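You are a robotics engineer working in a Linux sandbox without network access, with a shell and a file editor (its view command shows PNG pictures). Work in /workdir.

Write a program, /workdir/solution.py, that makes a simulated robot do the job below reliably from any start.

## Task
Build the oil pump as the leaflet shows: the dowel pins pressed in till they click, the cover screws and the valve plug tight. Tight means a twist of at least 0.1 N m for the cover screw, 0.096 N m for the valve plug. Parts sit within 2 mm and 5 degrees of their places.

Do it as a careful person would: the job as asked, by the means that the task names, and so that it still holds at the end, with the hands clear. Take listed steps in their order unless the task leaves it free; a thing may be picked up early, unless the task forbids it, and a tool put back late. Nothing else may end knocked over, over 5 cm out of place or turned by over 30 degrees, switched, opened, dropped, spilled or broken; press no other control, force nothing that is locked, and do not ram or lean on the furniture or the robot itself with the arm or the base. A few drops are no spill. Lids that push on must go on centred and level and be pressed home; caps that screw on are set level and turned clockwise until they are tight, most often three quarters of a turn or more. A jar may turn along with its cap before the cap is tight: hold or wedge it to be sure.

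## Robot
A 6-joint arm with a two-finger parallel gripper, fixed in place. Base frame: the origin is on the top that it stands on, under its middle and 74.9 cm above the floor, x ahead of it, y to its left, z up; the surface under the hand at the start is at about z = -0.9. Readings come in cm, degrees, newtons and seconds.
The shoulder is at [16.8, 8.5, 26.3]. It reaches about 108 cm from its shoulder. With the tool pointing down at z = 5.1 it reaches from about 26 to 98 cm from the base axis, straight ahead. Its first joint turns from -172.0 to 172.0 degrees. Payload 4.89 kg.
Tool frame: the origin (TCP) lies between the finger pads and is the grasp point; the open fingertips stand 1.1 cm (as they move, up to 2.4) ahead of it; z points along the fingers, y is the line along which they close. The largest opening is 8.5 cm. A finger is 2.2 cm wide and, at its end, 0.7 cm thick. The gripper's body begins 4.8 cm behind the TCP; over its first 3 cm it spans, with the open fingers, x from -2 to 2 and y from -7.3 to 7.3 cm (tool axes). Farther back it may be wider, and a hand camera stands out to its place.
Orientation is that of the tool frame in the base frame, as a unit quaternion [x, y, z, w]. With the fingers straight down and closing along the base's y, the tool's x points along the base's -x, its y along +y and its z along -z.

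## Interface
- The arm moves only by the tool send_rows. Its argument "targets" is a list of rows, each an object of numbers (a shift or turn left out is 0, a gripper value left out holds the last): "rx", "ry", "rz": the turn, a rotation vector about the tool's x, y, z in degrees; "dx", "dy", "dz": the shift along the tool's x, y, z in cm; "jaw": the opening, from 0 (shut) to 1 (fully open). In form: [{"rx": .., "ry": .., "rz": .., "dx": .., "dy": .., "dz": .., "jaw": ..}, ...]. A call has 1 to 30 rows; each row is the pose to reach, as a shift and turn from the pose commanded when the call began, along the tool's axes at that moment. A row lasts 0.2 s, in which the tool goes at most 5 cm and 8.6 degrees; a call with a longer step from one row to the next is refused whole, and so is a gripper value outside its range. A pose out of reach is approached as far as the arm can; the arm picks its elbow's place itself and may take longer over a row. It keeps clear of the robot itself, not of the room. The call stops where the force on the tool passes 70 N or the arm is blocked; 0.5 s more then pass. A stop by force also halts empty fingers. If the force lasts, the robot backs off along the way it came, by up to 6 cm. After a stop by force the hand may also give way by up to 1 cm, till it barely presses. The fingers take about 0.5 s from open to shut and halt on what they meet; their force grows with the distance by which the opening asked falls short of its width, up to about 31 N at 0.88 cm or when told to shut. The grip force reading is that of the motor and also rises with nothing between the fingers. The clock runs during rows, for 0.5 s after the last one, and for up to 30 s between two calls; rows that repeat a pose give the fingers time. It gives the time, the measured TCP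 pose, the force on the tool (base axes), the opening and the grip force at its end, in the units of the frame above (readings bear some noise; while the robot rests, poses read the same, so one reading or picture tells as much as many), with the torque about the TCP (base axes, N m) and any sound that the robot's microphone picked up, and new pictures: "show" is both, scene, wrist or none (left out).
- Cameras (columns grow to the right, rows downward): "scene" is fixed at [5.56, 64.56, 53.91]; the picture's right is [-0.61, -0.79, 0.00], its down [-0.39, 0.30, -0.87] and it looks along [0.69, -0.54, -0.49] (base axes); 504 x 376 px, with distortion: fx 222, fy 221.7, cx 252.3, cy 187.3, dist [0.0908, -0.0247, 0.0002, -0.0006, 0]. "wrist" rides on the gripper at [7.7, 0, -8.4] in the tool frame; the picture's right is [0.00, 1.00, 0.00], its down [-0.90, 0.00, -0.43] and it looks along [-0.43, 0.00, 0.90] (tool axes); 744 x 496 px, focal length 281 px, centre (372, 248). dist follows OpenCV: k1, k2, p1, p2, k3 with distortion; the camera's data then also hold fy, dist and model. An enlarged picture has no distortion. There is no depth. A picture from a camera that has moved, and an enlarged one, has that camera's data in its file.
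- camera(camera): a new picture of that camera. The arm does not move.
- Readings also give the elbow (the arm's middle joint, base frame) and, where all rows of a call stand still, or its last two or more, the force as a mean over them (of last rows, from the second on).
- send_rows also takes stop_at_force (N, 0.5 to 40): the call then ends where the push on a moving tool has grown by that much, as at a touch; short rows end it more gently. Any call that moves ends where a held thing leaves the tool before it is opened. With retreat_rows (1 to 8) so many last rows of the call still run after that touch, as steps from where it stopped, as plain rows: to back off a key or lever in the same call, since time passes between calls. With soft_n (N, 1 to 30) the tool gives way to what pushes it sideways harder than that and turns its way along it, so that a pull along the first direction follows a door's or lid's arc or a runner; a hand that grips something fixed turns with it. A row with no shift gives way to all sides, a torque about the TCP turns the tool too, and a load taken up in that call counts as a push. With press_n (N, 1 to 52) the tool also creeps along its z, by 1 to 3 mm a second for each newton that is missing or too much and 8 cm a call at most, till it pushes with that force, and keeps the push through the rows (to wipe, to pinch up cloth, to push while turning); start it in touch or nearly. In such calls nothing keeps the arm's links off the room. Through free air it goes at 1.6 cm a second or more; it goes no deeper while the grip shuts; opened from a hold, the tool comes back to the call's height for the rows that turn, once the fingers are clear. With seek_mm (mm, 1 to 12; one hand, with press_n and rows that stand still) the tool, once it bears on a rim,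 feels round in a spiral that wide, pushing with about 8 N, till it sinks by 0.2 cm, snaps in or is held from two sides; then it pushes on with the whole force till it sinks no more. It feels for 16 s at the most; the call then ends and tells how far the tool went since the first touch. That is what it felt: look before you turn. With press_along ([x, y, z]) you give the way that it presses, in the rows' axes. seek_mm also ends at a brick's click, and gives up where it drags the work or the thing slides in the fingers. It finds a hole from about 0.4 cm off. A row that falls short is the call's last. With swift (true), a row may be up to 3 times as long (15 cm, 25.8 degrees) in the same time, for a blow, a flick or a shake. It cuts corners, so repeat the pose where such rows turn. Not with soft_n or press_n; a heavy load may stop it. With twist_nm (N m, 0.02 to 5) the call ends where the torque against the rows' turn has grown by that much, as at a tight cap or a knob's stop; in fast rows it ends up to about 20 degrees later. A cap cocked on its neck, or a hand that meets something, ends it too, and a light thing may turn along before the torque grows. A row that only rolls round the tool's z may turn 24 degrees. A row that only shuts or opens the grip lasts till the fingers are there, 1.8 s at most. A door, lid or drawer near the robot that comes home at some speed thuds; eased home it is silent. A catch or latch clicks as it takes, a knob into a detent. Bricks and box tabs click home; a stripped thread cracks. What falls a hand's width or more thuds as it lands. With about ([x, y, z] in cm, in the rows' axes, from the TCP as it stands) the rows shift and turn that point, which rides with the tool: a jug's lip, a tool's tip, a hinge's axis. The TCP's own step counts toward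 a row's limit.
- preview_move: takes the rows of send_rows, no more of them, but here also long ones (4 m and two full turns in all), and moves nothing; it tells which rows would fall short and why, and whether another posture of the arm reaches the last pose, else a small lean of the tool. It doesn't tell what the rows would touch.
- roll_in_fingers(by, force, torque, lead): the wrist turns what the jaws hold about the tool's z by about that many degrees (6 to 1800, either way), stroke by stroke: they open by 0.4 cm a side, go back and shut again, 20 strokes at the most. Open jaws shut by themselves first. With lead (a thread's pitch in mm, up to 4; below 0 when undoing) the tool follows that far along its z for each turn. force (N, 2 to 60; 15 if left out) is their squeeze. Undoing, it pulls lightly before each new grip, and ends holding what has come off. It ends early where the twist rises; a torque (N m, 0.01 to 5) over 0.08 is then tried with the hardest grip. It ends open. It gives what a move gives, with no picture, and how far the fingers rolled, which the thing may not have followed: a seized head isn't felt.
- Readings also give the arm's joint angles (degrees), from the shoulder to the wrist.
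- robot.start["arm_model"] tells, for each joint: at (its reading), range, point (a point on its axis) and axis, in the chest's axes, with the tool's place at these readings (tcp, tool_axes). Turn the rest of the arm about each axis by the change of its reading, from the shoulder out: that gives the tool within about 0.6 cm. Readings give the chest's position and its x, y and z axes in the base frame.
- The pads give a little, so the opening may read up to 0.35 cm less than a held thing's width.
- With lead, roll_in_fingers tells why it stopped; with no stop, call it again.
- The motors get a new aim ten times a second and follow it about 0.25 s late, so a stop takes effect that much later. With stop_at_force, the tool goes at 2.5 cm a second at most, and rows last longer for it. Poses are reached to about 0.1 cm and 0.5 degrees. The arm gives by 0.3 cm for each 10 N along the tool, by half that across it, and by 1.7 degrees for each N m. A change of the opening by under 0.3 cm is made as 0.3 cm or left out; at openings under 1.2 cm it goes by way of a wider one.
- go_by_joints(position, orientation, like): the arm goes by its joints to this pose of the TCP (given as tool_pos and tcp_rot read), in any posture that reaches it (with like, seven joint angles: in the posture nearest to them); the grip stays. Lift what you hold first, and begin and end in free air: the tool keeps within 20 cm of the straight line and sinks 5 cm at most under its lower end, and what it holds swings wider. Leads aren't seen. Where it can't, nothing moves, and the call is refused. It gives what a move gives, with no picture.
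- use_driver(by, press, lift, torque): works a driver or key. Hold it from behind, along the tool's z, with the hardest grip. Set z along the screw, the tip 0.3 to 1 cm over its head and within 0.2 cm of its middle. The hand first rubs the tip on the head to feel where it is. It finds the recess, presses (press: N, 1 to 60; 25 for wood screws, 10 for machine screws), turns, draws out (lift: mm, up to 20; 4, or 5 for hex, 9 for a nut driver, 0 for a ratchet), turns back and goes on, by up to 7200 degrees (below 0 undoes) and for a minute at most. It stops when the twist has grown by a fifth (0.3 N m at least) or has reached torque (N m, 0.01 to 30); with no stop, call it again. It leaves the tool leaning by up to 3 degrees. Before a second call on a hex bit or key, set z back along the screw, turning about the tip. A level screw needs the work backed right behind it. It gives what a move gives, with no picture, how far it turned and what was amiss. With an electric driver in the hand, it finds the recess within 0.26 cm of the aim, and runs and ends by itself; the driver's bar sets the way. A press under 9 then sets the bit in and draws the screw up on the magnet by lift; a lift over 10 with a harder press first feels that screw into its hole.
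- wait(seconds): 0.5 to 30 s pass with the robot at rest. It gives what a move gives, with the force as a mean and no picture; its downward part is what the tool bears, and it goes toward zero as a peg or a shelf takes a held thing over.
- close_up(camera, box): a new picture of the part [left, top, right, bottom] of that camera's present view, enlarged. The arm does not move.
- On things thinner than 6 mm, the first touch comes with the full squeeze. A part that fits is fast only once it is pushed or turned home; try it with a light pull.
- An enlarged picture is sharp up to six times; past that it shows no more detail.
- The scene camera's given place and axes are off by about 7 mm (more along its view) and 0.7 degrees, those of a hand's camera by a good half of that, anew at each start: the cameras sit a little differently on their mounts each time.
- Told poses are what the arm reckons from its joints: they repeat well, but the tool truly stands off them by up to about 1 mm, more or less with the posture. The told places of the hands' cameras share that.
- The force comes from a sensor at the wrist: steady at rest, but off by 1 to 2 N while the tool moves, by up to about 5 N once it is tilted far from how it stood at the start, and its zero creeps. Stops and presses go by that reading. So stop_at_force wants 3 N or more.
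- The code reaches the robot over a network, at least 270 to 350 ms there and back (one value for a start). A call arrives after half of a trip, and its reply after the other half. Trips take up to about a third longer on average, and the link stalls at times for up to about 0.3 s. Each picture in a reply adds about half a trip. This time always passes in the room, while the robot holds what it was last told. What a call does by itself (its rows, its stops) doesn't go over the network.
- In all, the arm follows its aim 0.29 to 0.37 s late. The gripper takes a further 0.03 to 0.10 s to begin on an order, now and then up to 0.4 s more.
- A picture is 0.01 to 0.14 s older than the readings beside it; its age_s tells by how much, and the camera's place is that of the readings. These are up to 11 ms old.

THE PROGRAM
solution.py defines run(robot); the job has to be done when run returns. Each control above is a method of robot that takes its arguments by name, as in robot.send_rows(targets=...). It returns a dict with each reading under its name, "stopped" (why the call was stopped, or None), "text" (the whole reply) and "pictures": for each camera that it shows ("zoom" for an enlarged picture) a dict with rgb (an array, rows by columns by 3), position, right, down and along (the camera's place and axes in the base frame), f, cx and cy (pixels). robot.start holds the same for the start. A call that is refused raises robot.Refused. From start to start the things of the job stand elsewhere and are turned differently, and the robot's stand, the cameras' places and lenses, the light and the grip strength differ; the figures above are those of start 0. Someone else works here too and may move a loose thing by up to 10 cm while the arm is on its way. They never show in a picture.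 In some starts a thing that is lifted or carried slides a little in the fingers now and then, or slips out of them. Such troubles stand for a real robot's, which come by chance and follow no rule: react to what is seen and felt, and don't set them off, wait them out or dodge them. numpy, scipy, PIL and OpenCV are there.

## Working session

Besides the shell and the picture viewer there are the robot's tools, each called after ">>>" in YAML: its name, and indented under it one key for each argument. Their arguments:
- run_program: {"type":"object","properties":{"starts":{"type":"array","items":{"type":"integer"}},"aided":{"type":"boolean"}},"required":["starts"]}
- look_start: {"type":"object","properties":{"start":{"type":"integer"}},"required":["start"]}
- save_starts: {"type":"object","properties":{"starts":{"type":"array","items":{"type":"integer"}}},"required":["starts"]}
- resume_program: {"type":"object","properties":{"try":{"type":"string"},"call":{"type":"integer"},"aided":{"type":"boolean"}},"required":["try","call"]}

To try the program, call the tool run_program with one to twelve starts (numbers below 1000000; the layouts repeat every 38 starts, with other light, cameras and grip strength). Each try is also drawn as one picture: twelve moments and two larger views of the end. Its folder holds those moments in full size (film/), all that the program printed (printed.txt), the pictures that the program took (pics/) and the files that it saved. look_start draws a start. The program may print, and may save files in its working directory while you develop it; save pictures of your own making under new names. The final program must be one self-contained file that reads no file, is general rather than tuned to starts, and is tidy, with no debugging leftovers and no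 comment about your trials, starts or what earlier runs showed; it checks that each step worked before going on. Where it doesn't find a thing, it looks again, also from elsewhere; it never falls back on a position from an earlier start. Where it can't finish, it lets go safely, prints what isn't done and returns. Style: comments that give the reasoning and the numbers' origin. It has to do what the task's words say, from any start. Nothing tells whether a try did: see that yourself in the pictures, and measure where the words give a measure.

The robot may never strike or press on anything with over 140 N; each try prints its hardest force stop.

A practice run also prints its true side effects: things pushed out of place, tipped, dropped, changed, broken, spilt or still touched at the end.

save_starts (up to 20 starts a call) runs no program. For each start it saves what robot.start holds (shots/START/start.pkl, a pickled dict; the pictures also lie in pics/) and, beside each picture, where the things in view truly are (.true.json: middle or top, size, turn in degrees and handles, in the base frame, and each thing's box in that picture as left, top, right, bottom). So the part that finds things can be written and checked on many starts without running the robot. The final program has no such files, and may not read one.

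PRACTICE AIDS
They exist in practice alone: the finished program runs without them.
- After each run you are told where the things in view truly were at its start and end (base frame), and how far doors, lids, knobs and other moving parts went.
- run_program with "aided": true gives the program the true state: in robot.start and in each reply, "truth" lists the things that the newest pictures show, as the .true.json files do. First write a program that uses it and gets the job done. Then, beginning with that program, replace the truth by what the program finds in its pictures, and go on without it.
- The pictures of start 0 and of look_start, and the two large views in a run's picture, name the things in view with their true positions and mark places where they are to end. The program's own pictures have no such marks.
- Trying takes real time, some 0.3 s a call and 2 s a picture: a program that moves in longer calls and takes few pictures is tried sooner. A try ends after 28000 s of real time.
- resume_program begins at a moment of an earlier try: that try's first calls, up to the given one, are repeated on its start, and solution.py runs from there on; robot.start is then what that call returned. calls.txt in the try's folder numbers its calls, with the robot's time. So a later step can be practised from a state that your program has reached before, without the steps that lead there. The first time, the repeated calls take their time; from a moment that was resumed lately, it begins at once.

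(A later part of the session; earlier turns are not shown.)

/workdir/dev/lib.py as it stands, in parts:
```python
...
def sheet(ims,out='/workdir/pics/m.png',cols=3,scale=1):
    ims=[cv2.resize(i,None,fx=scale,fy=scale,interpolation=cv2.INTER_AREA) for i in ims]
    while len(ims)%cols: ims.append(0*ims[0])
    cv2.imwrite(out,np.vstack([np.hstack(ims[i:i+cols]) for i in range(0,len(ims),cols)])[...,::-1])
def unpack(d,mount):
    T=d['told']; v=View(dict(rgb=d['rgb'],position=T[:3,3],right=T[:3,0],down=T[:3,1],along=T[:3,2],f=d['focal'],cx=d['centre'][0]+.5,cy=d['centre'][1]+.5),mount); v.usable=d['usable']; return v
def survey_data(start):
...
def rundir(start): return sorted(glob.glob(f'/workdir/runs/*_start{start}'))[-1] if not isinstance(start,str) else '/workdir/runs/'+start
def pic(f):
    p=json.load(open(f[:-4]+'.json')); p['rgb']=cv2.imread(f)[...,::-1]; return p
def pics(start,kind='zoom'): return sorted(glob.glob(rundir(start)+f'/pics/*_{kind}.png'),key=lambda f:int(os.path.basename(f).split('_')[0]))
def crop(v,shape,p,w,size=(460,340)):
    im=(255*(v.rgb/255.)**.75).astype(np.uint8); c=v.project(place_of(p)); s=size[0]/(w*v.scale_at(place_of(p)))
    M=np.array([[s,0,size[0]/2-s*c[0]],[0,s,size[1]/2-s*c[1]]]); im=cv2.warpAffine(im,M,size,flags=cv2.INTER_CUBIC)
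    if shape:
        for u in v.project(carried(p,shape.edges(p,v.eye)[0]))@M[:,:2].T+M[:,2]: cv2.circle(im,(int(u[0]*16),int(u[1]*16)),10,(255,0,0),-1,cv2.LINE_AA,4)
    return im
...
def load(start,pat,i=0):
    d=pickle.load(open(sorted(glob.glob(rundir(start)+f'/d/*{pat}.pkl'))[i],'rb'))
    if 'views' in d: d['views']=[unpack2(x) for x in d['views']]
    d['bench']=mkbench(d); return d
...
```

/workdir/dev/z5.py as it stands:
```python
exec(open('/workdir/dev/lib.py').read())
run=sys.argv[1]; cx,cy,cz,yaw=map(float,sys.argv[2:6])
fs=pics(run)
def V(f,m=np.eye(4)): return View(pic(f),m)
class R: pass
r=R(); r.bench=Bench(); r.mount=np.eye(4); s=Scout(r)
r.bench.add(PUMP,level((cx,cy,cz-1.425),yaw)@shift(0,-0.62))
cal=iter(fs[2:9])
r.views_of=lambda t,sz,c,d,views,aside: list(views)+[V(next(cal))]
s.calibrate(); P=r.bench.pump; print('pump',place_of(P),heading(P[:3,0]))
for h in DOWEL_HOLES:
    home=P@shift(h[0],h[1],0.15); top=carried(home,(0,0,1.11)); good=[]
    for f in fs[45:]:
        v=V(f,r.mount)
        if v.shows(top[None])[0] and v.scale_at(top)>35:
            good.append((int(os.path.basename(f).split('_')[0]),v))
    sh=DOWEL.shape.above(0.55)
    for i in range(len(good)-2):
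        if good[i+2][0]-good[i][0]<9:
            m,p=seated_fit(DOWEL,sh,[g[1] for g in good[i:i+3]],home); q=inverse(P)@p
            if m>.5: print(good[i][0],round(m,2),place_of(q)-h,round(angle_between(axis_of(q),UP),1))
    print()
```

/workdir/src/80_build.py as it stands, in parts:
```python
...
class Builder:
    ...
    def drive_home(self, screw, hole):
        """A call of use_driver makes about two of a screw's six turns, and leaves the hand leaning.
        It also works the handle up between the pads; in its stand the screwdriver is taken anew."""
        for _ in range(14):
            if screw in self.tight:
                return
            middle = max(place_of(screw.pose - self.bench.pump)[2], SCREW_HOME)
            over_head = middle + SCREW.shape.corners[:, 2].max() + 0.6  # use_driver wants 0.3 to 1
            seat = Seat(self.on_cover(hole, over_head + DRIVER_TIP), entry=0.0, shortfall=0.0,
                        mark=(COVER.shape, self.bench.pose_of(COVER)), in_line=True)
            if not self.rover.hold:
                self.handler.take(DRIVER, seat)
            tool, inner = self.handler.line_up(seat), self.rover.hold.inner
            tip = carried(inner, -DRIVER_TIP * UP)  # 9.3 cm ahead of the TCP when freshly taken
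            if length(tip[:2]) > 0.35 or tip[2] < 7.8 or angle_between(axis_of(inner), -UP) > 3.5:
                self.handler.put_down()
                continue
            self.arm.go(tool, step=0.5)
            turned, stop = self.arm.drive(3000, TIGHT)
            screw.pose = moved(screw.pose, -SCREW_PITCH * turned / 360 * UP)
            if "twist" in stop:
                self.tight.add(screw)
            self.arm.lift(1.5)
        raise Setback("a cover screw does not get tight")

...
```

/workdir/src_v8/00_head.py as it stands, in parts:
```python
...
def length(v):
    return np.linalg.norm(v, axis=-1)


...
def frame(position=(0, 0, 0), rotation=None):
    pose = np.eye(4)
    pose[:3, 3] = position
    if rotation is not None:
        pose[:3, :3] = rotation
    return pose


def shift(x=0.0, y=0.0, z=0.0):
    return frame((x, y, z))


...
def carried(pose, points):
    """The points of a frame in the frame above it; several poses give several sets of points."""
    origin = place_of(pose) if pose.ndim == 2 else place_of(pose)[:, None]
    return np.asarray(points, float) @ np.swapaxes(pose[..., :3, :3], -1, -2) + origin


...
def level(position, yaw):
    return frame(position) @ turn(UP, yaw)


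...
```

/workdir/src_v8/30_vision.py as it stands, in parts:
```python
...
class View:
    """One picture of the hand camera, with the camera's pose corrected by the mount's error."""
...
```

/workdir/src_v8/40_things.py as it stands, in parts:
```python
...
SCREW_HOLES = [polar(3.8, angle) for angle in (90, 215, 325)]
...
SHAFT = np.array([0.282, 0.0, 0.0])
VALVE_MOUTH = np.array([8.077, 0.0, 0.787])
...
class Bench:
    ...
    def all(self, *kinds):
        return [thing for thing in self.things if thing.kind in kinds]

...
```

>>> run_program:
  starts: [223801,943958,694589,255251,599913,706609,242379,282902,412056,439632,375411,221041]

```text
start 223801: the program ran to its end; ended at 2122 s after 1022 calls; force stops 0; side effects: none; picture: runs/069_start223801/film.png
truly, at the start (base frame, cm): outer rotor middle [43.3, -6.2, 3.5], turned -58.0 degrees; inner rotor middle [41.8, -45.6, 2.3], turned -69.0 degrees; pump cover middle [57.0, -23.1, 0.9], turned -177.0 degrees; relief plunger middle [77.5, -54.7, 0.5], turned 135.0 degrees; relief spring middle [71.9, -49.2, 0.5], turned 32.0 degrees; dowel pin middle [45.6, -41.3, -0.1], turned 34.0 degrees; dowel pin middle [52.6, -41.4, 0.7], turned 105.0 degrees; cover screw middle [46.3, -49.3, -0.1], turned -21.0 degrees; cover screw middle [63.4, -33.1, -0.1], turned 53.0 degrees; cover screw middle [34.0, -50.0, -0.1], turned -100.0 degrees; valve plug middle [39.8, -54.3, 0.5], turned -19.0 degrees; rotor block middle [44.1, -9.9, 0.9], turned -78.0 degrees; stubby screwdriver middle [71.5, -37.3, 5.1], turned 59.0 degrees; screwdriver stand middle [71.3, -37.6, 1.6], turned -35.0 degrees; screw block middle [62.2, -51.0, 0.3], turned -50.0 degrees; leaflet middle [79.9, -19.0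, 12.7], turned -45.0 degrees
truly, at the end (base frame, cm): pump cover middle [47.2, -30.6, 6.9], turned -50.0 degrees; dowel pin middle [45.8, -27.5, 5.6], turned -81.0 degrees; dowel pin middle [50.0, -32.5, 5.6], turned -87.0 degrees; cover screw middle [47.1, -34.8, 5.5], turned -156.0 degrees; cover screw middle [43.1, -30.0, 5.5], turned -78.0 degrees; cover screw middle [49.7, -28.5, 5.5], turned 46.0 degrees; valve plug middle [52.0, -37.2, 6.5], turned -110.0 degrees; screw block middle [62.2, -51.0, 0.3], turned -50.0 degrees; stubby screwdriver middle [71.4, -37.3, 5.1], turned 57.0 degrees; screwdriver stand middle [71.2, -37.6, 1.6], turned -35.0 degrees; rotor block middle [44.1, -9.9, 0.9], turned -78.0 degrees; leaflet middle [79.9, -19.0, 12.7], turned -45.0 degrees
The pump is built.

start 943958: the program ran to its end; ended at 1891 s after 919 calls; force stops 0; side effects: none; picture: runs/069_start943958/film.png
truly, at the start (base frame, cm): outer rotor middle [73.5, -28.9, 3.7], turned 143.0 degrees; inner rotor middle [46.1, -8.0, 2.5], turned -86.0 degrees; pump cover middle [58.0, -32.4, 1.0], turned 138.0 degrees; relief plunger middle [30.5, 8.3, 0.6], turned -161.0 degrees; relief spring middle [40.3, 1.8, 0.6], turned 131.0 degrees; dowel pin middle [60.7, 2.5, 0.0], turned -45.0 degrees; cover screw middle [55.8, 28.5, 0.0], turned 174.0 degrees; cover screw middle [31.1, 21.6, 0.0], turned -179.0 degrees; cover screw middle [28.3, 19.6, 0.0], turned 87.0 degrees; valve plug middle [53.3, 16.6, 0.6], turned -84.0 degrees; leaflet middle [32.8, -36.0, 12.8], turned 143.0 degrees; stubby screwdriver middle [33.5, -3.5, 5.2], turned -123.0 degrees; screwdriver stand middle [33.7, -3.2, 1.7], turned 142.0 degrees
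truly, at the end (base frame, cm): pump cover middle [57.3, -11.1, 7.0], turned 130.0 degrees; dowel pin middle [58.7, -14.2, 5.7], turned -110.0 degrees; dowel pin middle [54.5, -9.2, 5.7], turned -55.0 degrees; cover screw middle [57.5, -7.0, 5.6], turned 50.0 degrees; cover screw middle [54.9, -13.2, 5.6], turned -131.0 degrees; cover screw middle [61.5, -11.7, 5.6], turned 11.0 degrees; valve plug middle [52.6, -4.6, 6.7], turned 10.0 degrees; stubby screwdriver middle [33.4, -3.3, 5.2], turned -124.0 degrees; screw block middle [42.2, 9.2, 0.4], turned 130.0 degrees; rotor block middle [71.4, -25.8, 1.0], turned 123.0 degrees; screwdriver stand middle [33.5, -3.1, 1.7], turned 142.0 degrees; leaflet middle [32.8, -36.0, 12.8], turned 143.0 degrees
The pump is built.

start 694589: the program ran to its end; ended at 2167 s after 1005 calls; force stops 0; side effects: none; picture: runs/069_start694589/film.png
truly, at the start (base frame, cm): outer rotor middle [31.6, -13.8, 3.5], turned 1.0 degrees; inner rotor middle [45.1, -15.8, 2.3], turned -159.0 degrees; pump cover middle [42.3, 2.8, 0.9], turned 161.0 degrees; relief plunger middle [52.0, 8.6, 0.4], turned 46.0 degrees; relief spring middle [56.5, -14.3, 0.0], turned -174.0 degrees; dowel pin middle [73.3, 10.3, -0.2], turned 33.0 degrees; dowel pin middle [91.3, 10.9, -0.2], turned -144.0 degrees; cover screw middle [78.5, -18.2, -0.2], turned -94.0 degrees; cover screw middle [62.2, -19.7, -0.2], turned -29.0 degrees; cover screw middle [59.2, -14.8, -0.2], turned -138.0 degrees; valve plug middle [90.9, 1.2, 0.5], turned -123.0 degrees; stubby screwdriver middle [64.7, 12.2, 5.0], turned 81.0 degrees; leaflet middle [43.5, 29.2, 12.7], turned 11.0 degrees; screwdriver stand middle [64.6, 11.8, 1.5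], turned -13.0 degrees
truly, at the end (base frame, cm): pump cover middle [51.6, -6.2, 6.9], turned 6.0 degrees; dowel pin middle [48.3, -5.6, 5.5], turned 159.0 degrees; dowel pin middle [54.8, -4.9, 5.5], turned 55.0 degrees; cover screw middle [51.3, -3.0, 5.4], turned 80.0 degrees; cover screw middle [48.8, -9.2, 5.4], turned -120.0 degrees; cover screw middle [55.0, -8.6, 5.4], turned 33.0 degrees; valve plug middle [59.7, -5.8, 6.5], turned -114.0 degrees; stubby screwdriver middle [64.7, 12.2, 5.0], turned 81.0 degrees; screw block middle [76.9, -5.0, 0.3], turned 6.0 degrees; screwdriver stand middle [64.6, 11.8, 1.5], turned -13.0 degrees; rotor block middle [35.2, -15.0, 0.9], turned -19.0 degrees; leaflet middle [43.5, 29.2, 12.7], turned 11.0 degrees
the relief plunger: a move ended early: stopped in row 5: the held thing left the tool; the commanded pose is now the measured one
the relief plunger: a move ended early: stopped in row 3: the held thing left the tool; the commanded pose is now the measured one
The pump is built.

start 255251: the program ran to its end; ended at 2106 s after 1031 calls; force stops 0; side effects: none; picture: runs/069_start255251/film.png
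truly, at the start (base frame, cm): outer rotor middle [81.7, -28.4, 3.9], turned 124.0 degrees; inner rotor middle [59.6, -6.0, 1.8], turned -154.0 degrees; pump cover middle [54.8, -28.1, 1.2], turned 34.0 degrees; relief plunger middle [61.5, 1.3, 0.5], turned -139.0 degrees; dowel pin middle [43.8, 5.4, 0.2], turned 90.0 degrees; dowel pin middle [70.6, 0.5, 0.2], turned 0.0 degrees; cover screw middle [80.3, -5.7, 0.2], turned 30.0 degrees; cover screw middle [54.1, -14.4, 0.2], turned 158.0 degrees; valve plug middle [52.2, 25.0, 0.8], turned 89.0 degrees; screw block middle [52.6, 9.2, 0.6], turned 129.0 degrees; stubby screwdriver middle [44.8, -9.3, 5.4], turned -139.0 degrees; screwdriver stand middle [45.1, -9.1, 1.9], turned 126.0 degrees
truly, at the end (base frame, cm): pump cover middle [67.4, -11.5, 7.2], turned 129.0 degrees; dowel pin middle [68.7, -14.5, 5.9], turned -109.0 degrees; dowel pin middle [64.6, -9.5, 6.0], turned 128.0 degrees; cover screw middle [71.5, -12.1, 5.8], turned -26.0 degrees; cover screw middle [64.9, -13.4, 5.8], turned -109.0 degrees; cover screw middle [67.5, -7.3, 5.8], turned -21.0 degrees; valve plug middle [62.7, -4.8, 6.9], turned 69.0 degrees; stubby screwdriver middle [44.7, -9.3, 5.4], turned -137.0 degrees; screw block middle [52.6, 9.2, 0.6], turned 129.0 degrees; rotor block middle [80.8, -24.7, 1.2], turned 104.0 degrees; screwdriver stand middle [45.0, -9.0, 1.9], turned 126.0 degrees
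setting cover screw 2: a move ended early: stopped in row 14: the held thing left the tool; the commanded pose is now the measured one
the relief spring: the relief spring is no longer seen in its place
The pump is built.

start 599913: the program ran to its end; ended at 2119 s after 989 calls; force stops 0; side effects: none; picture: runs/069_start599913/film.png
truly, at the start (base frame, cm): outer rotor middle [86.0, -22.9, 3.8], turned 174.0 degrees; inner rotor middle [81.3, -36.5, 2.6], turned 12.0 degrees; pump cover middle [63.0, -35.0, 1.1], turned -59.0 degrees; relief plunger middle [57.2, -8.8, 1.5], turned -53.0 degrees; relief spring middle [56.9, -25.4, 0.7], turned -8.0 degrees; dowel pin middle [72.6, 17.0, 0.1], turned -69.0 degrees; dowel pin middle [58.4, -20.6, 0.1], turned 102.0 degrees; cover screw middle [70.7, -3.3, 0.1], turned 68.0 degrees; cover screw middle [35.0, 21.8, 0.1], turned 93.0 degrees; cover screw middle [67.6, -0.3, 0.1], turned 158.0 degrees; valve plug middle [54.1, -12.8, 0.7], turned 18.0 degrees; stubby screwdriver middle [43.7, -9.1, 5.3], turned -123.0 degrees; screwdriver stand middle [43.9, -8.8, 1.8], turned 142.0 degrees; leaflet middle [35.0, -34.0, 12.9], turned 131.0 degrees; screw block middle [49.8, 8.5, 0.5], turned 132.0 degrees
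truly, at the end (base frame, cm): pump cover middle [65.5, -11.3, 7.1], turned 132.0 degrees; dowel pin middle [67.1, -14.3, 5.8], turned -83.0 degrees; dowel pin middle [62.7, -9.5, 5.9], turned 178.0 degrees; cover screw middle [63.2, -13.5, 5.7], turned 170.0 degrees; cover screw middle [69.7, -11.7, 5.7], turned -84.0 degrees; cover screw middle [65.6, -7.1, 5.7], turned 7.0 degrees; valve plug middle [60.6, -4.9, 6.8], turned 12.0 degrees; stubby screwdriver middle [43.6, -8.9, 5.3], turned -125.0 degrees; rotor block middle [82.5, -21.3, 1.1], turned 154.0 degrees; screw block middle [49.8, 8.5, 0.5], turned 132.0 degrees; screwdriver stand middle [43.7, -8.6, 1.8], turned 142.0 degrees
the valve plug: the valve plug is no longer seen in its place
The pump is built.

start 706609: the program ran to its end; ended at 2076 s after 1003 calls; force stops 0; side effects: none; picture: runs/069_start706609/film.png
truly, at the start (base frame, cm): outer rotor middle [44.6, -77.7, 3.8], turned 106.0 degrees; inner rotor middle [55.0, -54.9, 0.9], turned -52.0 degrees; pump cover middle [26.8, -60.6, 1.1], turned 99.0 degrees; relief spring middle [30.9, -26.5, 0.7], turned 176.0 degrees; dowel pin middle [49.2, -14.2, 0.1], turned 46.0 degrees; cover screw middle [55.7, -22.8, 0.1], turned 11.0 degrees; cover screw middle [67.1, -25.5, 0.1], turned 103.0 degrees; valve plug middle [36.5, -24.3, 0.7], turned -44.0 degrees; screw block middle [46.2, -28.0, 0.5], turned 91.0 degrees
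truly, at the end (base frame, cm): pump cover middle [44.9, -53.3, 7.1], turned 92.0 degrees; dowel pin middle [44.0, -50.1, 5.8], turned 136.0 degrees; dowel pin middle [44.1, -56.6, 5.8], turned -108.0 degrees; cover screw middle [47.7, -56.4, 5.7], turned -39.0 degrees; cover screw middle [41.7, -53.4, 5.7], turned -151.0 degrees; cover screw middle [47.7, -50.2, 5.7], turned -1.0 degrees; valve plug middle [45.4, -45.2, 6.8], turned -29.0 degrees; stubby screwdriver middle [30.4, -35.5, 5.3], turned -176.0 degrees; rotor block middle [44.9, -73.9, 1.1], turned 86.0 degrees; screwdriver stand middle [30.7, -35.4, 1.8], turned 90.0 degrees; screw block middle [46.2, -28.0, 0.5], turned 91.0 degrees; leaflet middle [7.3, -63.4, 12.9], turned 80.0 degrees
dowel pin 1: the jaws did not close on the dowel pin
the relief plunger: the relief plunger is no longer seen in its place
The pump is built.

start 242379: the program ran to its end; ended at 1874 s after 907 calls; force stops 0; side effects: none; picture: runs/069_start242379/film.png
truly, at the start (base frame, cm): outer rotor middle [87.2, -24.5, 3.1], turned 147.0 degrees; inner rotor middle [80.2, -36.6, 1.9], turned -44.0 degrees; pump cover middle [67.9, 5.0, 0.5], turned 123.0 degrees; relief plunger middle [46.5, -2.5, 0.0], turned -57.0 degrees; relief spring middle [62.8, -3.8, 0.9], turned 43.0 degrees; dowel pin middle [35.1, 15.1, -0.6], turned 156.0 degrees; dowel pin middle [36.5, 2.4, -0.6], turned -168.0 degrees; cover screw middle [53.8, -21.7, -0.6], turned -101.0 degrees; cover screw middle [46.7, 26.1, -0.6], turned 126.0 degrees; cover screw middle [62.0, -23.2, -0.6], turned -66.0 degrees; valve plug middle [48.2, -15.5, 0.1], turned -154.0 degrees; screw block middle [48.3, 9.4, -0.1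], turned 132.0 degrees
truly, at the end (base frame, cm): pump cover middle [64.0, -10.4, 6.5], turned 132.0 degrees; dowel pin middle [61.2, -8.6, 5.2], turned 132.0 degrees; dowel pin middle [65.5, -13.4, 5.1], turned -72.0 degrees; cover screw middle [68.2, -10.9, 5.0], turned -87.0 degrees; cover screw middle [61.6, -12.6, 5.0], turned 168.0 degrees; cover screw middle [64.0, -6.2, 5.0], turned -2.0 degrees; valve plug middle [59.0, -4.0, 6.1], turned -168.0 degrees; stubby screwdriver middle [39.8, -11.2, 4.6], turned -153.0 degrees; screw block middle [48.3, 9.4, -0.1], turned 132.0 degrees; rotor block middle [84.9, -21.5, 0.5], turned 127.0 degrees; screwdriver stand middle [40.0, -11.0, 1.1], turned 120.0 degrees
The pump is built.

start 282902: the program ran to its end; ended at 1795 s after 879 calls; force stops 0; side effects: none; picture: runs/069_start282902/film.png
truly, at the start (base frame, cm): outer rotor middle [83.0, -8.5, 3.9], turned 143.0 degrees; inner rotor middle [50.6, -6.5, 2.7], turned 54.0 degrees; pump cover middle [61.3, -25.1, 1.3], turned -49.0 degrees; relief plunger middle [63.6, 8.4, 0.8], turned 82.0 degrees; relief spring middle [60.6, 1.6, 1.7], turned 6.0 degrees; dowel pin middle [55.3, 28.7, 0.2], turned -76.0 degrees; dowel pin middle [48.0, 28.5, 0.2], turned -175.0 degrees; cover screw middle [66.6, 6.6, 0.2], turned 123.0 degrees; cover screw middle [58.1, 15.4, 0.2], turned -40.0 degrees; cover screw middle [64.4, 20.8, 0.2], turned 109.0 degrees; valve plug middle [53.5, -9.8, 0.9], turned 15.0 degrees; stubby screwdriver middle [39.8, -4.6, 5.5], turned -134.0 degrees; screwdriver stand middle [40.0, -4.3, 1.9], turned 131.0 degrees; screw block middle [48.5, 13.8, 0.7], turned 131.0 degrees; leaflet middle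 [30.3, -21.7, 13.1], turned 138.0 degrees; rotor block middle [80.9, -5.3, 1.3], turned 123.0 degrees
truly, at the end (base frame, cm): pump cover middle [63.8, -6.5, 7.3], turned 131.0 degrees; dowel pin middle [65.2, -9.5, 6.0], turned -74.0 degrees; dowel pin middle [61.0, -4.6, 6.0], turned 131.0 degrees; cover screw middle [61.3, -8.5, 5.8], turned -75.0 degrees; cover screw middle [63.8, -2.3, 5.8], turned 44.0 degrees; cover screw middle [67.9, -7.0, 5.8], turned -88.0 degrees; valve plug middle [58.9, 0.1, 6.9], turned 11.0 degrees; rotor block middle [80.9, -5.3, 1.3], turned 123.0 degrees; stubby screwdriver middle [39.7, -4.5, 5.5], turned -135.0 degrees; screw block middle [48.5, 13.8, 0.7], turned 131.0 degrees; screwdriver stand middle [40.0, -4.3, 1.9], turned 131.0 degrees; leaflet middle [30.3, -21.7, 13.1], turned 138.0 degrees
the cover: the cover has slipped
The pump is built.

start 412056: the program ran to its end; ended at 2312 s after 1222 calls; force stops 0; side effects: none; picture: runs/069_start412056/film.png
truly, at the start (base frame, cm): outer rotor middle [50.5, -64.1, 4.0], turned 108.0 degrees; inner rotor middle [57.2, -38.3, 2.8], turned -134.0 degrees; pump cover middle [30.5, -44.2, 1.4], turned -82.0 degrees; relief plunger middle [37.4, -37.7, 1.0], turned -158.0 degrees; relief spring middle [49.3, -1.5, 1.0], turned 73.0 degrees; dowel pin middle [43.6, -35.8, 1.1], turned -176.0 degrees; dowel pin middle [63.8, -36.6, 0.4], turned -72.0 degrees; cover screw middle [36.4, -9.8, 0.4], turned 169.0 degrees; cover screw middle [28.8, -35.0, 0.4], turned 103.0 degrees; valve plug middle [57.9, -30.3, 1.0], turned -14.0 degrees; stubby screwdriver middle [32.1, -26.8, 5.6], turned 176.0 degrees; rotor block middle [50.6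, -60.3, 1.4], turned 88.0 degrees; screwdriver stand middle [32.5, -26.8, 2.1], turned 81.0 degrees; leaflet middle [9.7, -36.3, 13.2], turned 79.0 degrees; screw block middle [45.9, -16.9, 0.8], turned 91.0 degrees
truly, at the end (base frame, cm): pump cover middle [44.8, -42.2, 7.4], turned 92.0 degrees; valve plug middle [45.3, -34.1, 7.0], turned -29.0 degrees; stubby screwdriver middle [32.1, -26.7, 5.6], turned 176.0 degrees; rotor block middle [50.6, -60.3, 1.4], turned 88.0 degrees; screwdriver stand middle [32.5, -26.7, 2.1], turned 81.0 degrees; screw block middle [45.9, -16.9, 0.8], turned 91.0 degrees; leaflet middle [9.7, -36.3, 13.2], turned 79.0 degrees
dowel pin 1: the jaws did not close on the dowel pin
dowel pin 2: a move ended early: stopped in row 2: the held thing left the tool; the commanded pose is now the measured one
The pump is built.

start 439632: the program ran to its end; ended at 2076 s after 959 calls; force stops 0; side effects: none; picture: runs/069_start439632/film.png
truly, at the start (base frame, cm): outer rotor middle [86.6, -9.5, 3.6], turned 156.0 degrees; inner rotor middle [80.0, -21.6, 2.4], turned -130.0 degrees; pump cover middle [59.7, -14.6, 1.0], turned 129.0 degrees; relief plunger middle [58.0, 0.6, 1.4], turned -69.0 degrees; relief spring middle [53.9, -8.0, 0.6], turned -38.0 degrees; dowel pin middle [67.4, 7.8, 0.0], turned -29.0 degrees; dowel pin middle [59.9, 21.4, 0.0], turned 82.0 degrees; cover screw middle [69.2, 14.7, 0.0], turned -47.0 degrees; cover screw middle [53.2, 36.7, 0.0], turned 80.0 degrees; cover screw middle [28.1, 21.2, 0.0], turned -146.0 degrees; valve plug middle [56.7, 25.7, 0.6], turned 55.0 degrees; stubby screwdriver middle [39.2, 4.7, 5.2], turned -138.0 degrees; screwdriver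 stand middle [39.5, 4.9, 1.7], turned 127.0 degrees; screw block middle [45.6, 16.6, 0.4], turned 140.0 degrees
truly, at the end (base frame, cm): pump cover middle [64.0, -0.8, 7.0], turned 141.0 degrees; dowel pin middle [66.0, -3.5, 5.6], turned -104.0 degrees; dowel pin middle [60.9, 0.6, 5.6], turned 153.0 degrees; cover screw middle [68.2, -0.6, 5.5], turned -23.0 degrees; cover screw middle [63.4, 3.4, 5.5], turned 100.0 degrees; cover screw middle [62.0, -3.2, 5.5], turned -99.0 degrees; valve plug middle [58.2, 4.9, 6.6], turned 140.0 degrees; stubby screwdriver middle [39.1, 4.8, 5.2], turned -138.0 degrees; rotor block middle [83.9, -6.9, 1.0], turned 136.0 degrees; screw block middle [45.6, 16.6, 0.4], turned 140.0 degrees; screwdriver stand middle [39.3, 5.1, 1.7], turned 127.0 degrees
The pump is built.

start 375411: the program ran to its end; ended at 2108 s after 1099 calls; force stops 0; side effects: none; picture: runs/069_start375411/film.png
truly, at the start (base frame, cm): outer rotor middle [40.7, -77.9, 4.1], turned 88.0 degrees; inner rotor middle [46.2, -48.0, 2.9], turned 164.0 degrees; pump cover middle [25.3, -79.7, 1.4], turned 70.0 degrees; relief plunger middle [32.5, -49.5, 1.8], turned -59.0 degrees; relief spring middle [21.8, -24.9, 1.0], turned -84.0 degrees; dowel pin middle [22.9, -63.7, 0.4], turned 141.0 degrees; dowel pin middle [46.7, -53.9, 0.4], turned 36.0 degrees; cover screw middle [35.4, -7.0, 0.4], turned 93.0 degrees; cover screw middle [48.9, -31.9, 0.4], turned -83.0 degrees; valve plug middle [54.1, -27.1, 1.0], turned 150.0 degrees; screw block middle [38.0, -28.7, 0.8], turned 87.0 degrees; stubby screwdriver middle [17.9, -35.6, 5.6], turned 165.0 degrees; screwdriver stand middle [18.3, -35.7, 2.1], turned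 71.0 degrees
truly, at the end (base frame, cm): pump cover middle [35.2, -54.0, 7.4], turned 88.0 degrees; dowel pin middle [34.2, -57.2, 6.1], turned 10.0 degrees; dowel pin middle [34.4, -50.6, 6.1], turned 124.0 degrees; cover screw middle [32.0, -53.8, 6.0], turned -52.0 degrees; cover screw middle [38.1, -50.9, 6.0], turned -78.0 degrees; cover screw middle [37.9, -57.2, 6.0], turned -138.0 degrees; valve plug middle [36.2, -45.9, 7.1], turned 147.0 degrees; stubby screwdriver middle [17.9, -35.4, 5.6], turned 166.0 degrees; rotor block middle [42.1, -74.4, 1.4], turned 68.0 degrees; screw block middle [38.0, -28.7, 0.8], turned 87.0 degrees; screwdriver stand middle [18.3, -35.5, 2.1], turned 71.0 degrees; leaflet middle [-2.0, -58.0, 13.2], turned 91.0 degrees
dowel pin 2: a move ended early: stopped in row 6: the held thing left the tool; the commanded pose is now the measured one
dowel pin 2: a move ended early: stopped in row 5: the held thing left the tool; the commanded pose is now the measured one
setting cover screw 2: a move ended early: stopped in row 20: the held thing left the tool; the commanded pose is now the measured one
The pump is built.

start 221041: the program ran to its end; ended at 1868 s after 893 calls; force stops 0; side effects: none; picture: runs/069_start221041/film.png
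truly, at the start (base frame, cm): outer rotor middle [82.2, 49.5, 3.7], turned -161.0 degrees; inner rotor middle [58.0, 22.3, 2.5], turned 61.0 degrees; pump cover middle [79.8, 25.6, 1.1], turned 87.0 degrees; relief plunger middle [45.0, 59.5, 0.6], turned 105.0 degrees; relief spring middle [30.1, 27.1, 0.7], turned 1.0 degrees; dowel pin middle [53.7, 27.4, 0.0], turned 179.0 degrees; dowel pin middle [46.2, 43.8, 0.8], turned 33.0 degrees; cover screw middle [25.7, 56.6, 0.0], turned 81.0 degrees; cover screw middle [45.9, 55.8, 0.0], turned 69.0 degrees; valve plug middle [15.3, 53.8, 0.7], turned 129.0 degrees; stubby screwdriver middle [38.5, 28.9, 5.2], turned -90.0 degrees; screwdriver stand middle [38.5, 29.3, 1.7], turned 175.0 degrees; screw block middle [32.4, 44.0, 0.5], turned 177.0 degrees; leaflet middle [42.9, 5.8, 12.9], turned 171.0 degrees
truly, at the end (base frame, cm): pump cover middle [57.5, 41.0, 7.1], turned 177.0 degrees; dowel pin middle [60.7, 39.9, 5.7], turned 35.0 degrees; dowel pin middle [54.2, 40.3, 5.8], turned 81.0 degrees; cover screw middle [57.3, 37.8, 5.6], turned -136.0 degrees; cover screw middle [60.8, 43.6, 5.6], turned -82.0 degrees; cover screw middle [54.6, 43.9, 5.6], turned 105.0 degrees; valve plug middle [49.5, 42.0, 6.7], turned 117.0 degrees; stubby screwdriver middle [38.4, 28.9, 5.2], turned -95.0 degrees; screw block middle [32.4, 44.0, 0.5], turned 177.0 degrees; screwdriver stand middle [38.4, 29.3, 1.7], turned 175.0 degrees; rotor block middle [78.4, 49.5, 1.1], turned 179.0 degrees; leaflet middle [42.9, 5.8, 12.9], turned 171.0 degrees
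The pump is built.
```

```bash
cd /workdir && cat > /tmp/ver.py <<'EOF'
exec(open('/workdir/dev/lib.py').read())
R={223801:(47.2,-30.6,6.9,-50),943958:(57.3,-11.1,7.0,130),694589:(51.6,-6.2,6.9,6),255251:(67.4,-11.5,7.2,129),
599913:(65.5,-11.3,7.1,132),706609:(44.9,-53.3,7.1,92),242379:(64.0,-10.4,6.5,132),282902:(63.8,-6.5,7.3,131),
412056:(44.8,-42.2,7.4,92),439632:(64.0,-0.8,7.0,141),375411:(35.2,-54.0,7.4,88),221041:(57.5,41.0,7.1,177)}
rows=[]
for s,(cx,cy,cz,yaw) in R.items():
    run=f'069_start{s}'; P=level((cx,cy,cz-1.425),yaw)@shift(0,-0.62)
    calls=[l.split() for l in open(rundir(run)+'/calls.txt')]
    drv=[int(c[0]) for c in calls if c[-1]=='use_driver']
    fs=pics(run); meta=[]
    for f in fs:
        p=json.load(open(f[:-4]+'.json')); meta.append((int(os.path.basename(f).split('_')[0]),f,p))
    def centred(p,pt):
        d=pt-np.array(p['position']); z=d@p['along']
        u=np.array([p['cx']+p['f']*(d@p['right'])/z,p['cy']+p['f']*(d@p['down'])/z])
        return length(u-(372,248))*z/p['f'], z
    def triples(pt,lo,hi,tol=1.3):
        pt=carried(P,pt); ok=[lo<m[0]<hi and centred(m[2],pt)[0]<tol and centred(m[2],pt)[1]>18 for m in meta]
        out=[];i=0
        while i<len(meta)-2:
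            if all(ok[i:i+3]): out.append(meta[i:i+3]); i+=3
            else: i+=1
        return out
    def im(m,pt,w,txt):
        i=crop(View(pic(m[1]),np.eye(4)),None,P@frame(pt),w,(300,230)); cv2.putText(i,f'{s} {txt} #{m[0]}',(4,14),0,.45,(255,255,0),1,cv2.LINE_AA); return i
    row=[]
    t=triples(SHAFT+(0,0,1.55),60,drv[0],0.8); row.append(im(t[0][0],SHAFT,9,'rotors') if t else np.zeros((230,300,3),np.uint8))
    ms=[m for m in meta if m[0]>drv[-1]]
    for h in SCREW_HOLES:
        t=triples(h+(0,0,1.1),drv[-1],9999); row.append(im(min(t[-1],key=lambda m:-m[2]['along'][2]),h+(0,0,.8),4,'screw') if t else 0*row[0])
    t=triples(VALVE_MOUTH*(1,1,0)+(0,0,-2.2),drv[-1],meta[-7][0],0.8); row.append(im(t[0][0],VALVE_MOUTH,4,'plunger') if t else 0*row[0])
    t=triples(VALVE_MOUTH*(1,1,0)+(0,0,-.15),drv[-1],meta[-8][0],0.8); row.append(im(t[-1][-1],VALVE_MOUTH,4,'spring') if t else 0*row[0])
    row.append(im(min(meta[-3:],key=lambda m:-m[2]['along'][2]),VALVE_MOUTH+(0,0,.4),5,'plug'))
    rows+=row
sheet(rows[:42],'/workdir/pics/v1.png',7,.9); sheet(rows[42:],'/workdir/pics/v2.png',7,.9)
EOF
python3 /tmp/ver.py; python3 dev/z5.py 069_start412056 44.8 -42.2 7.4 92
```

```text
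pump [ 45.46 -42.11   5.98] 91.28698950997229
468 0.72 [ 0.02 -0.07  0.81] 1.1
471 0.76 [ 0.02 -0.05  0.82] 1.0
494 0.74 [ 0.   -0.03  0.12] 1.3
848 0.7 [-0.01 -0.02  0.1 ] 0.2
965 0.76 [ 0.01 -0.06  0.09] 1.9

788 0.8 [-0.03  0.02  0.71] 1.3
791 0.77 [-0.05  0.05  0.72] 2.5
812 0.77 [-0.04  0.01  0.19] 0.8
848 0.7 [0.   0.01 0.18] 1.4
920 0.7 [-0.05 -0.02  0.18] 1.9
971 0.66 [-0.01 -0.07  0.16] 4.1
974 0.68 [-0.    0.01  0.2 ] 1.5
1097 0.77 [-0.01 -0.01  0.2 ] 1.0
1100 0.8 [-0.   -0.03  0.19] 2.2
1103 0.82 [-0.01 -0.03  0.2 ] 2.1
```

View /workdir/runs/069_start412056/film.png

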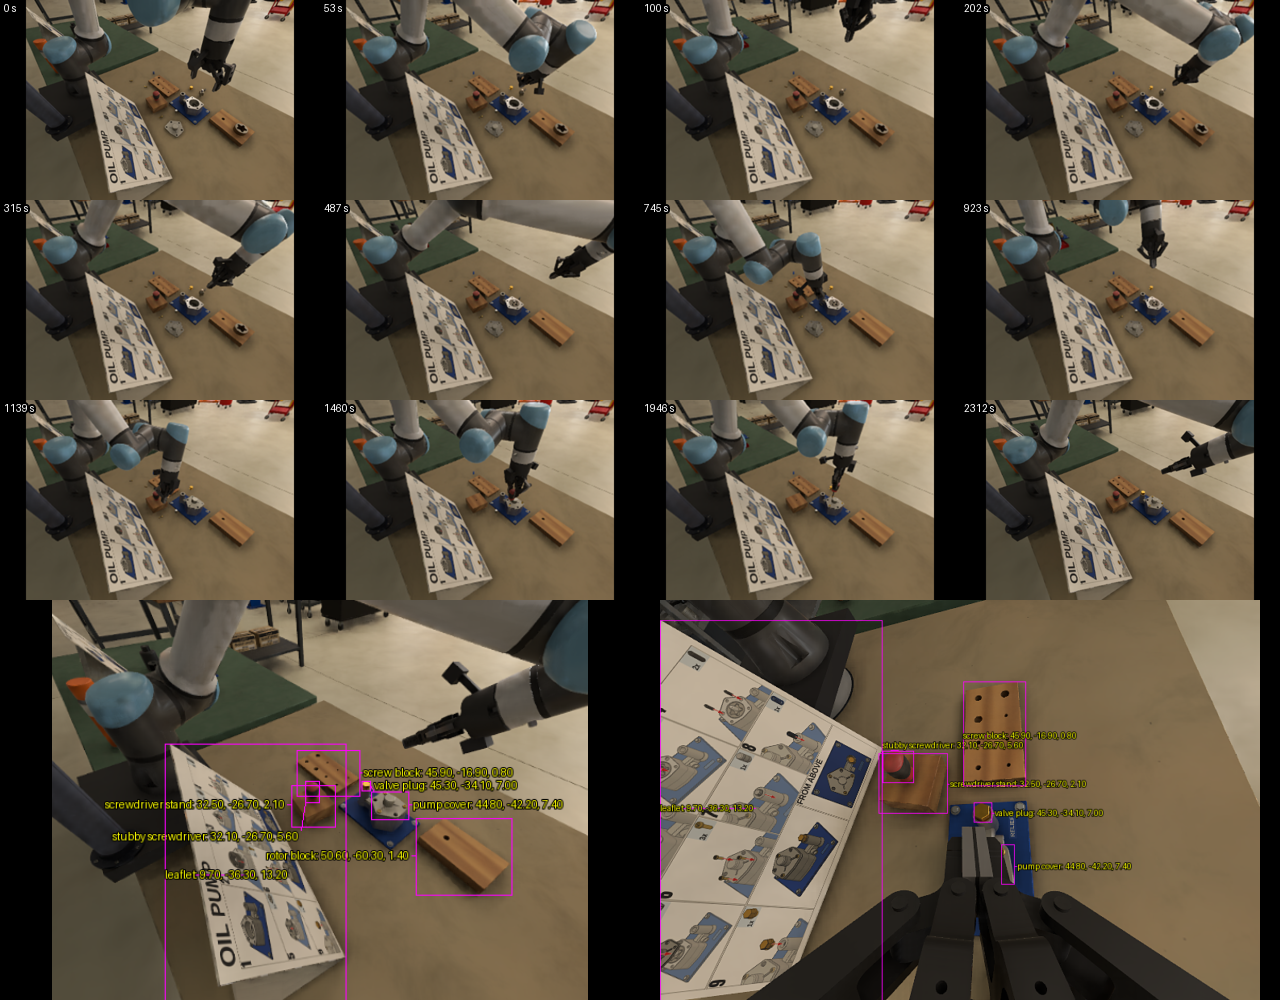

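View /workdir/pics/v1.png

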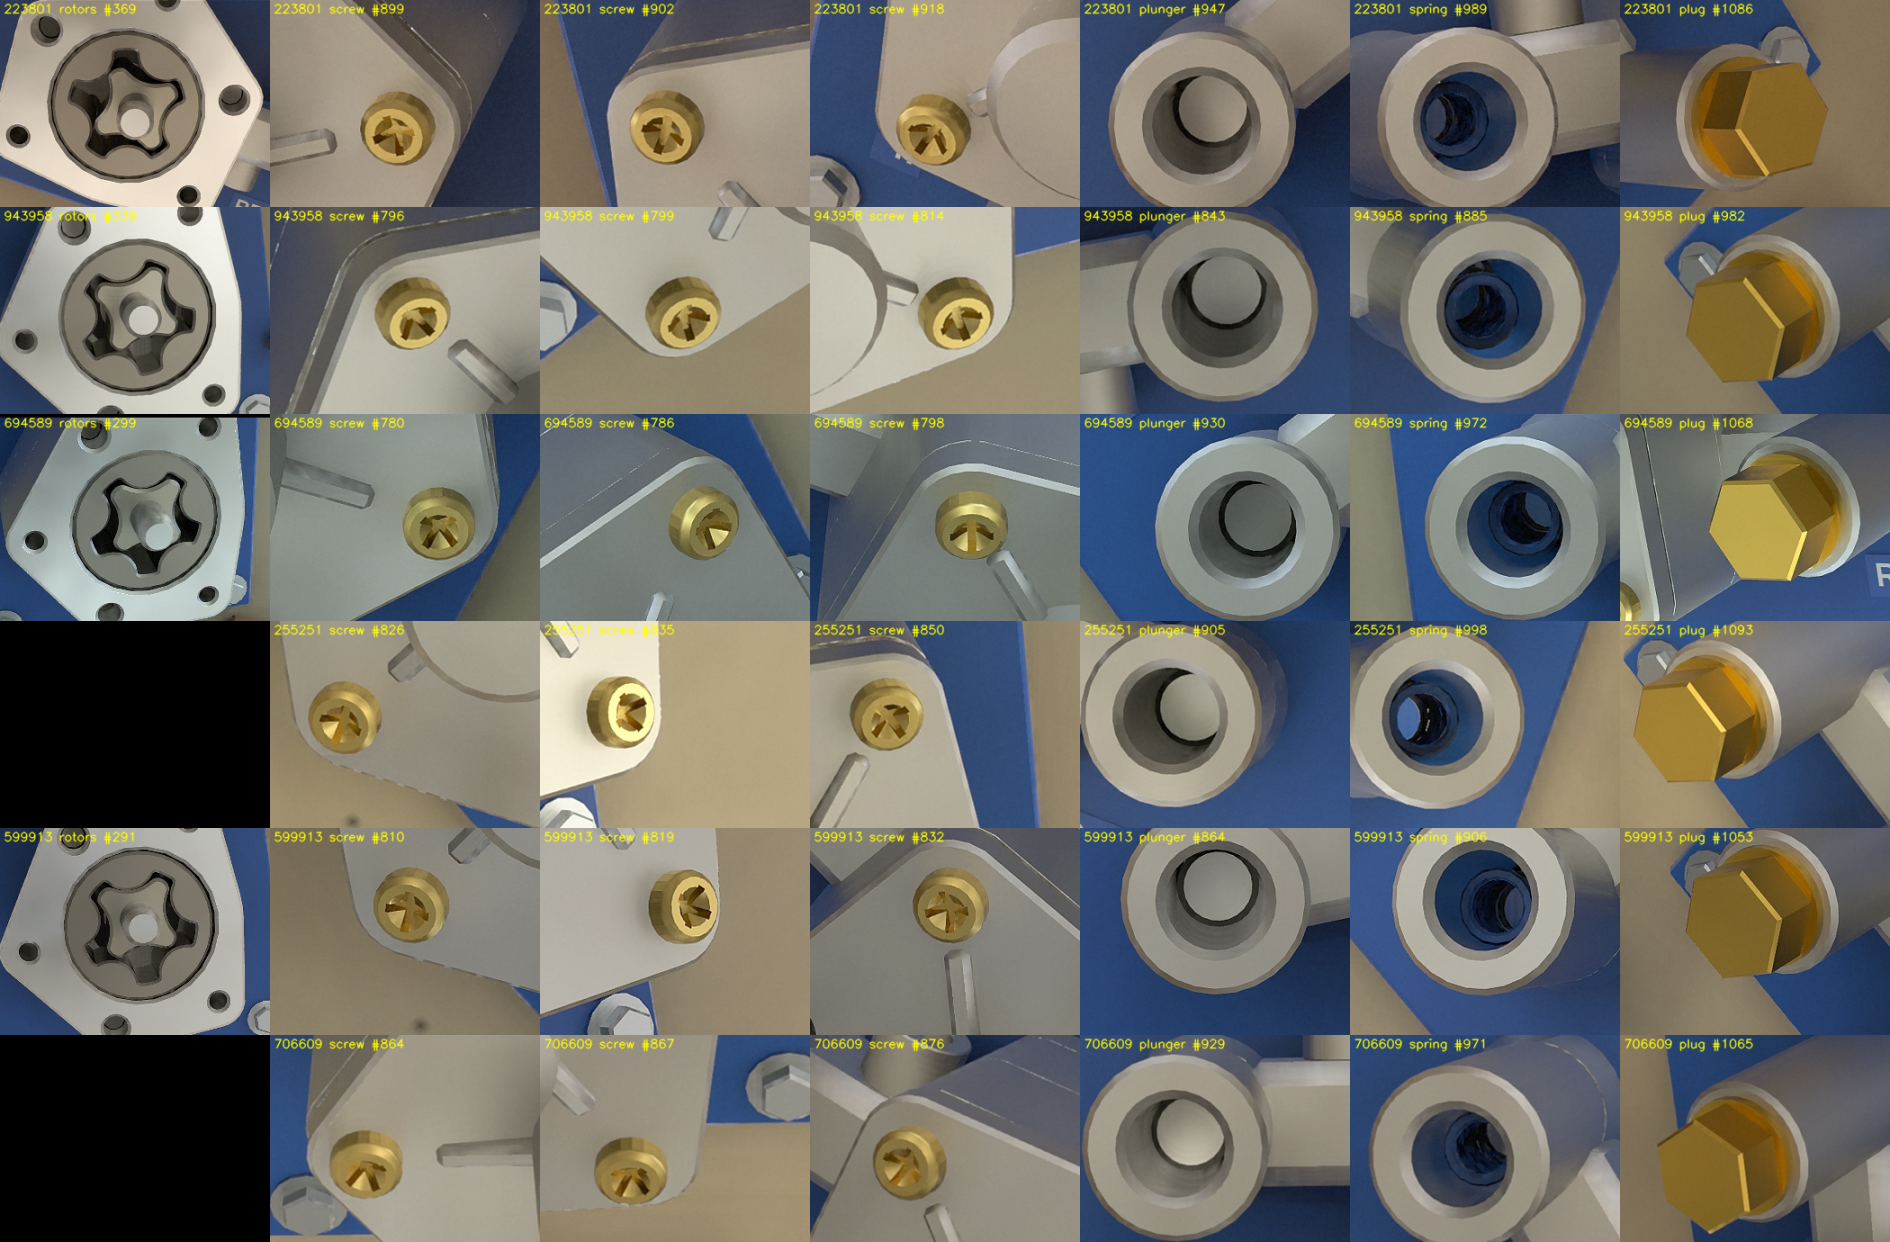

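View /workdir/pics/v2.png

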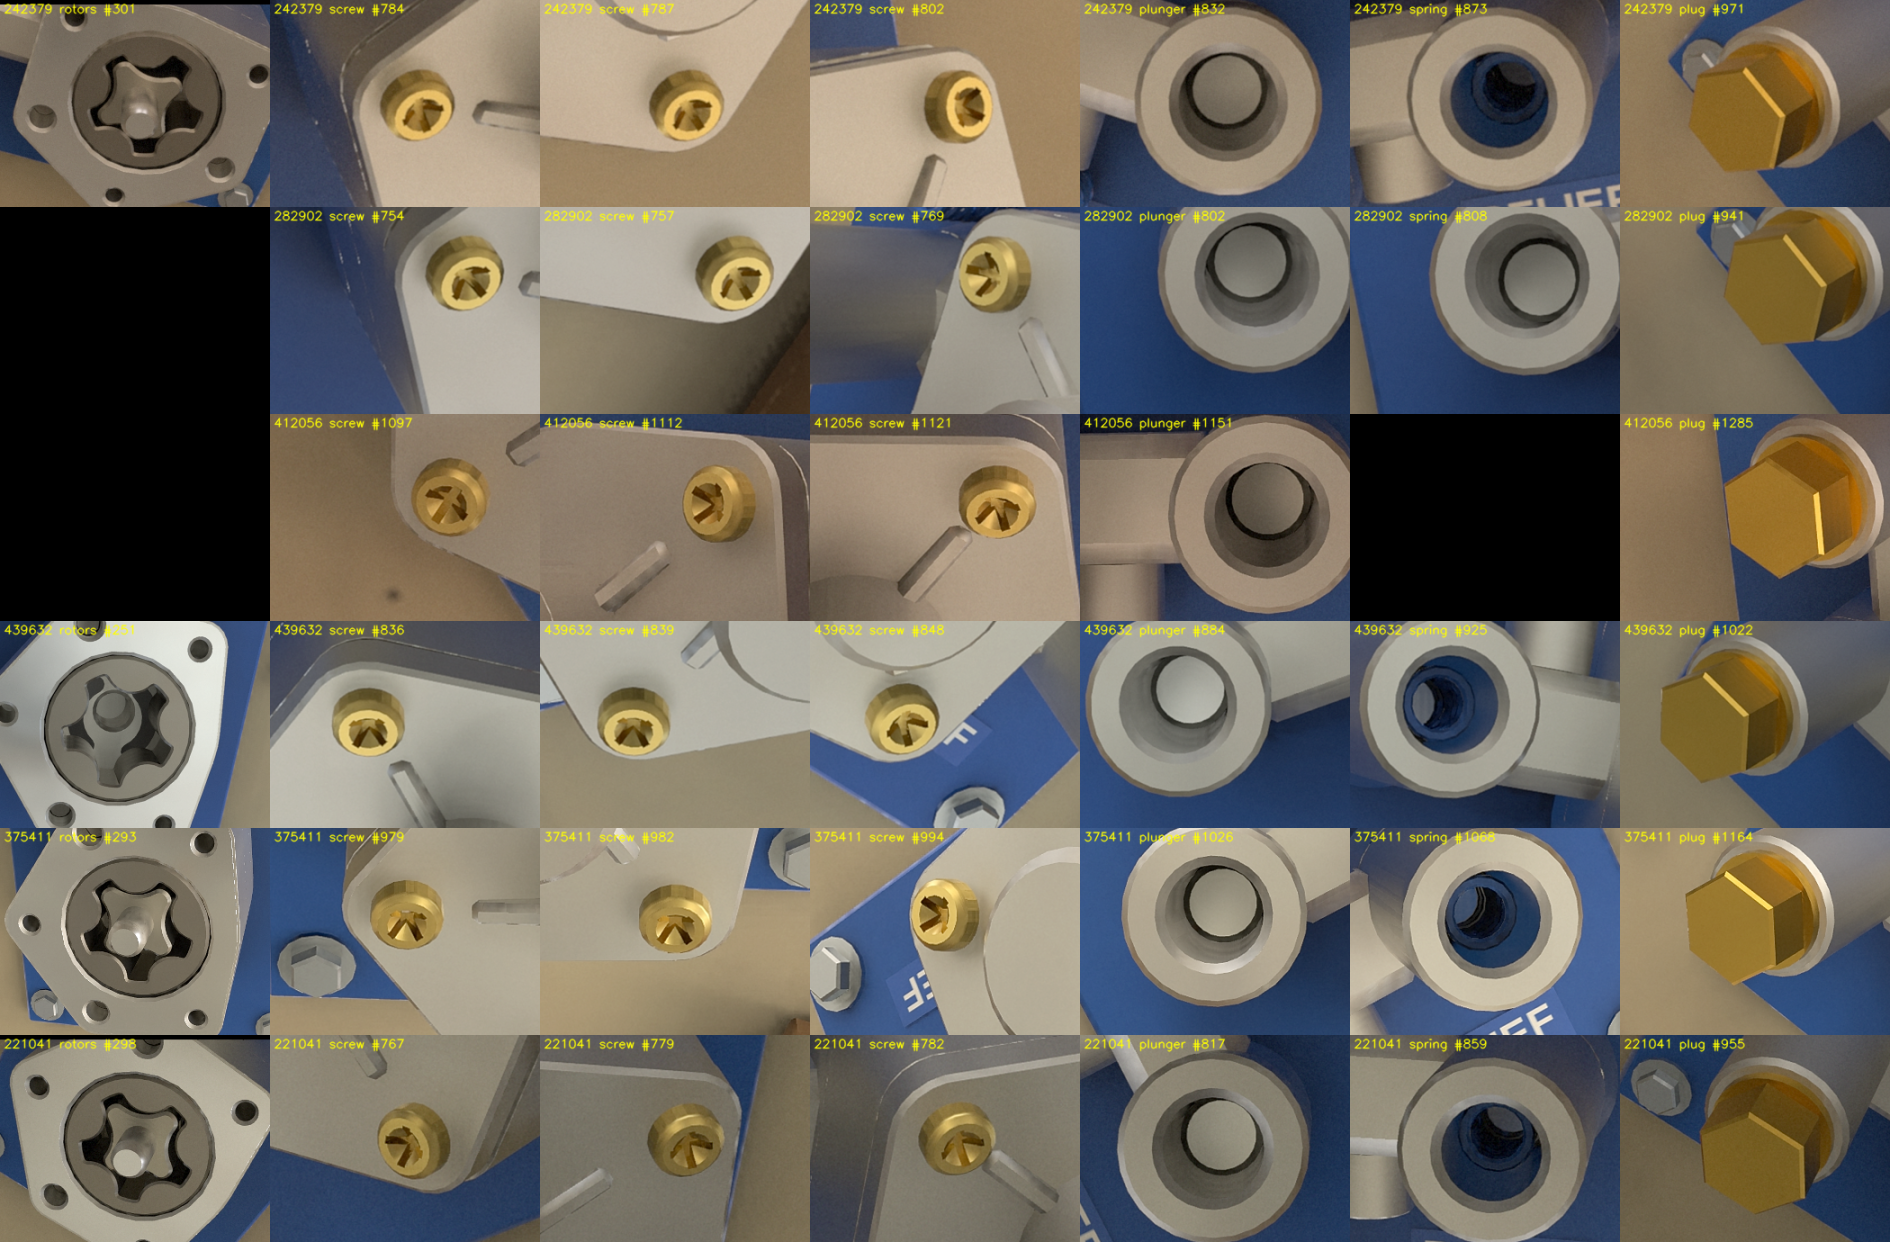

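```bash
cd /workdir && python3 - <<'EOF'
s=open('/tmp/ver.py').read()
a=s.index("    row=[]\n")
s=s[:a]+'''    if s in (255251,706609,282902,412056,439632):
        t=triples(SHAFT+(0,0,1.55),60,drv[0],1.6); print(s,[x[0][0] for x in t])
        rows+=[im(x[0],SHAFT,9,'rotors') for x in t[:3]]
    if s in (282902,412056):
        t=triples(VALVE_MOUTH*(1,1,0)+(0,0,-.15),drv[-1],meta[-8][0],1.4); print(s,[x[0][0] for x in t]); rows.append(im(t[-1][-1],VALVE_MOUTH,4,'spring'))
sheet(rows,'/workdir/pics/v3.png',6,1)
'''
open('/tmp/ver2.py','w').write(s)
EOF
python3 /tmp/ver2.py; md5sum solution.py runs/069_start221041/solution.py; ls resume.txt 2>&1; grep -n -i -E "open\(|truth|pickle|trial|debug|earlier (run|start)" solution.py
```

```text
255251 [260, 298, 462]
706609 [260, 299, 544]
282902 [300, 483]
282902 [802, 838]
412056 [347]
412056 [1151, 1186]
439632 [251, 290, 465]
28a928a968a998c209c8bcbc6fd5ed00  solution.py
28a928a968a998c209c8bcbc6fd5ed00  runs/069_start221041/solution.py
ls: cannot access 'resume.txt': No such file or directory
833:            trial = nudged(pose, change)
835:                ((view.project(carried(trial, points), nudged(view.pose, change[6:])) - pixels)
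```

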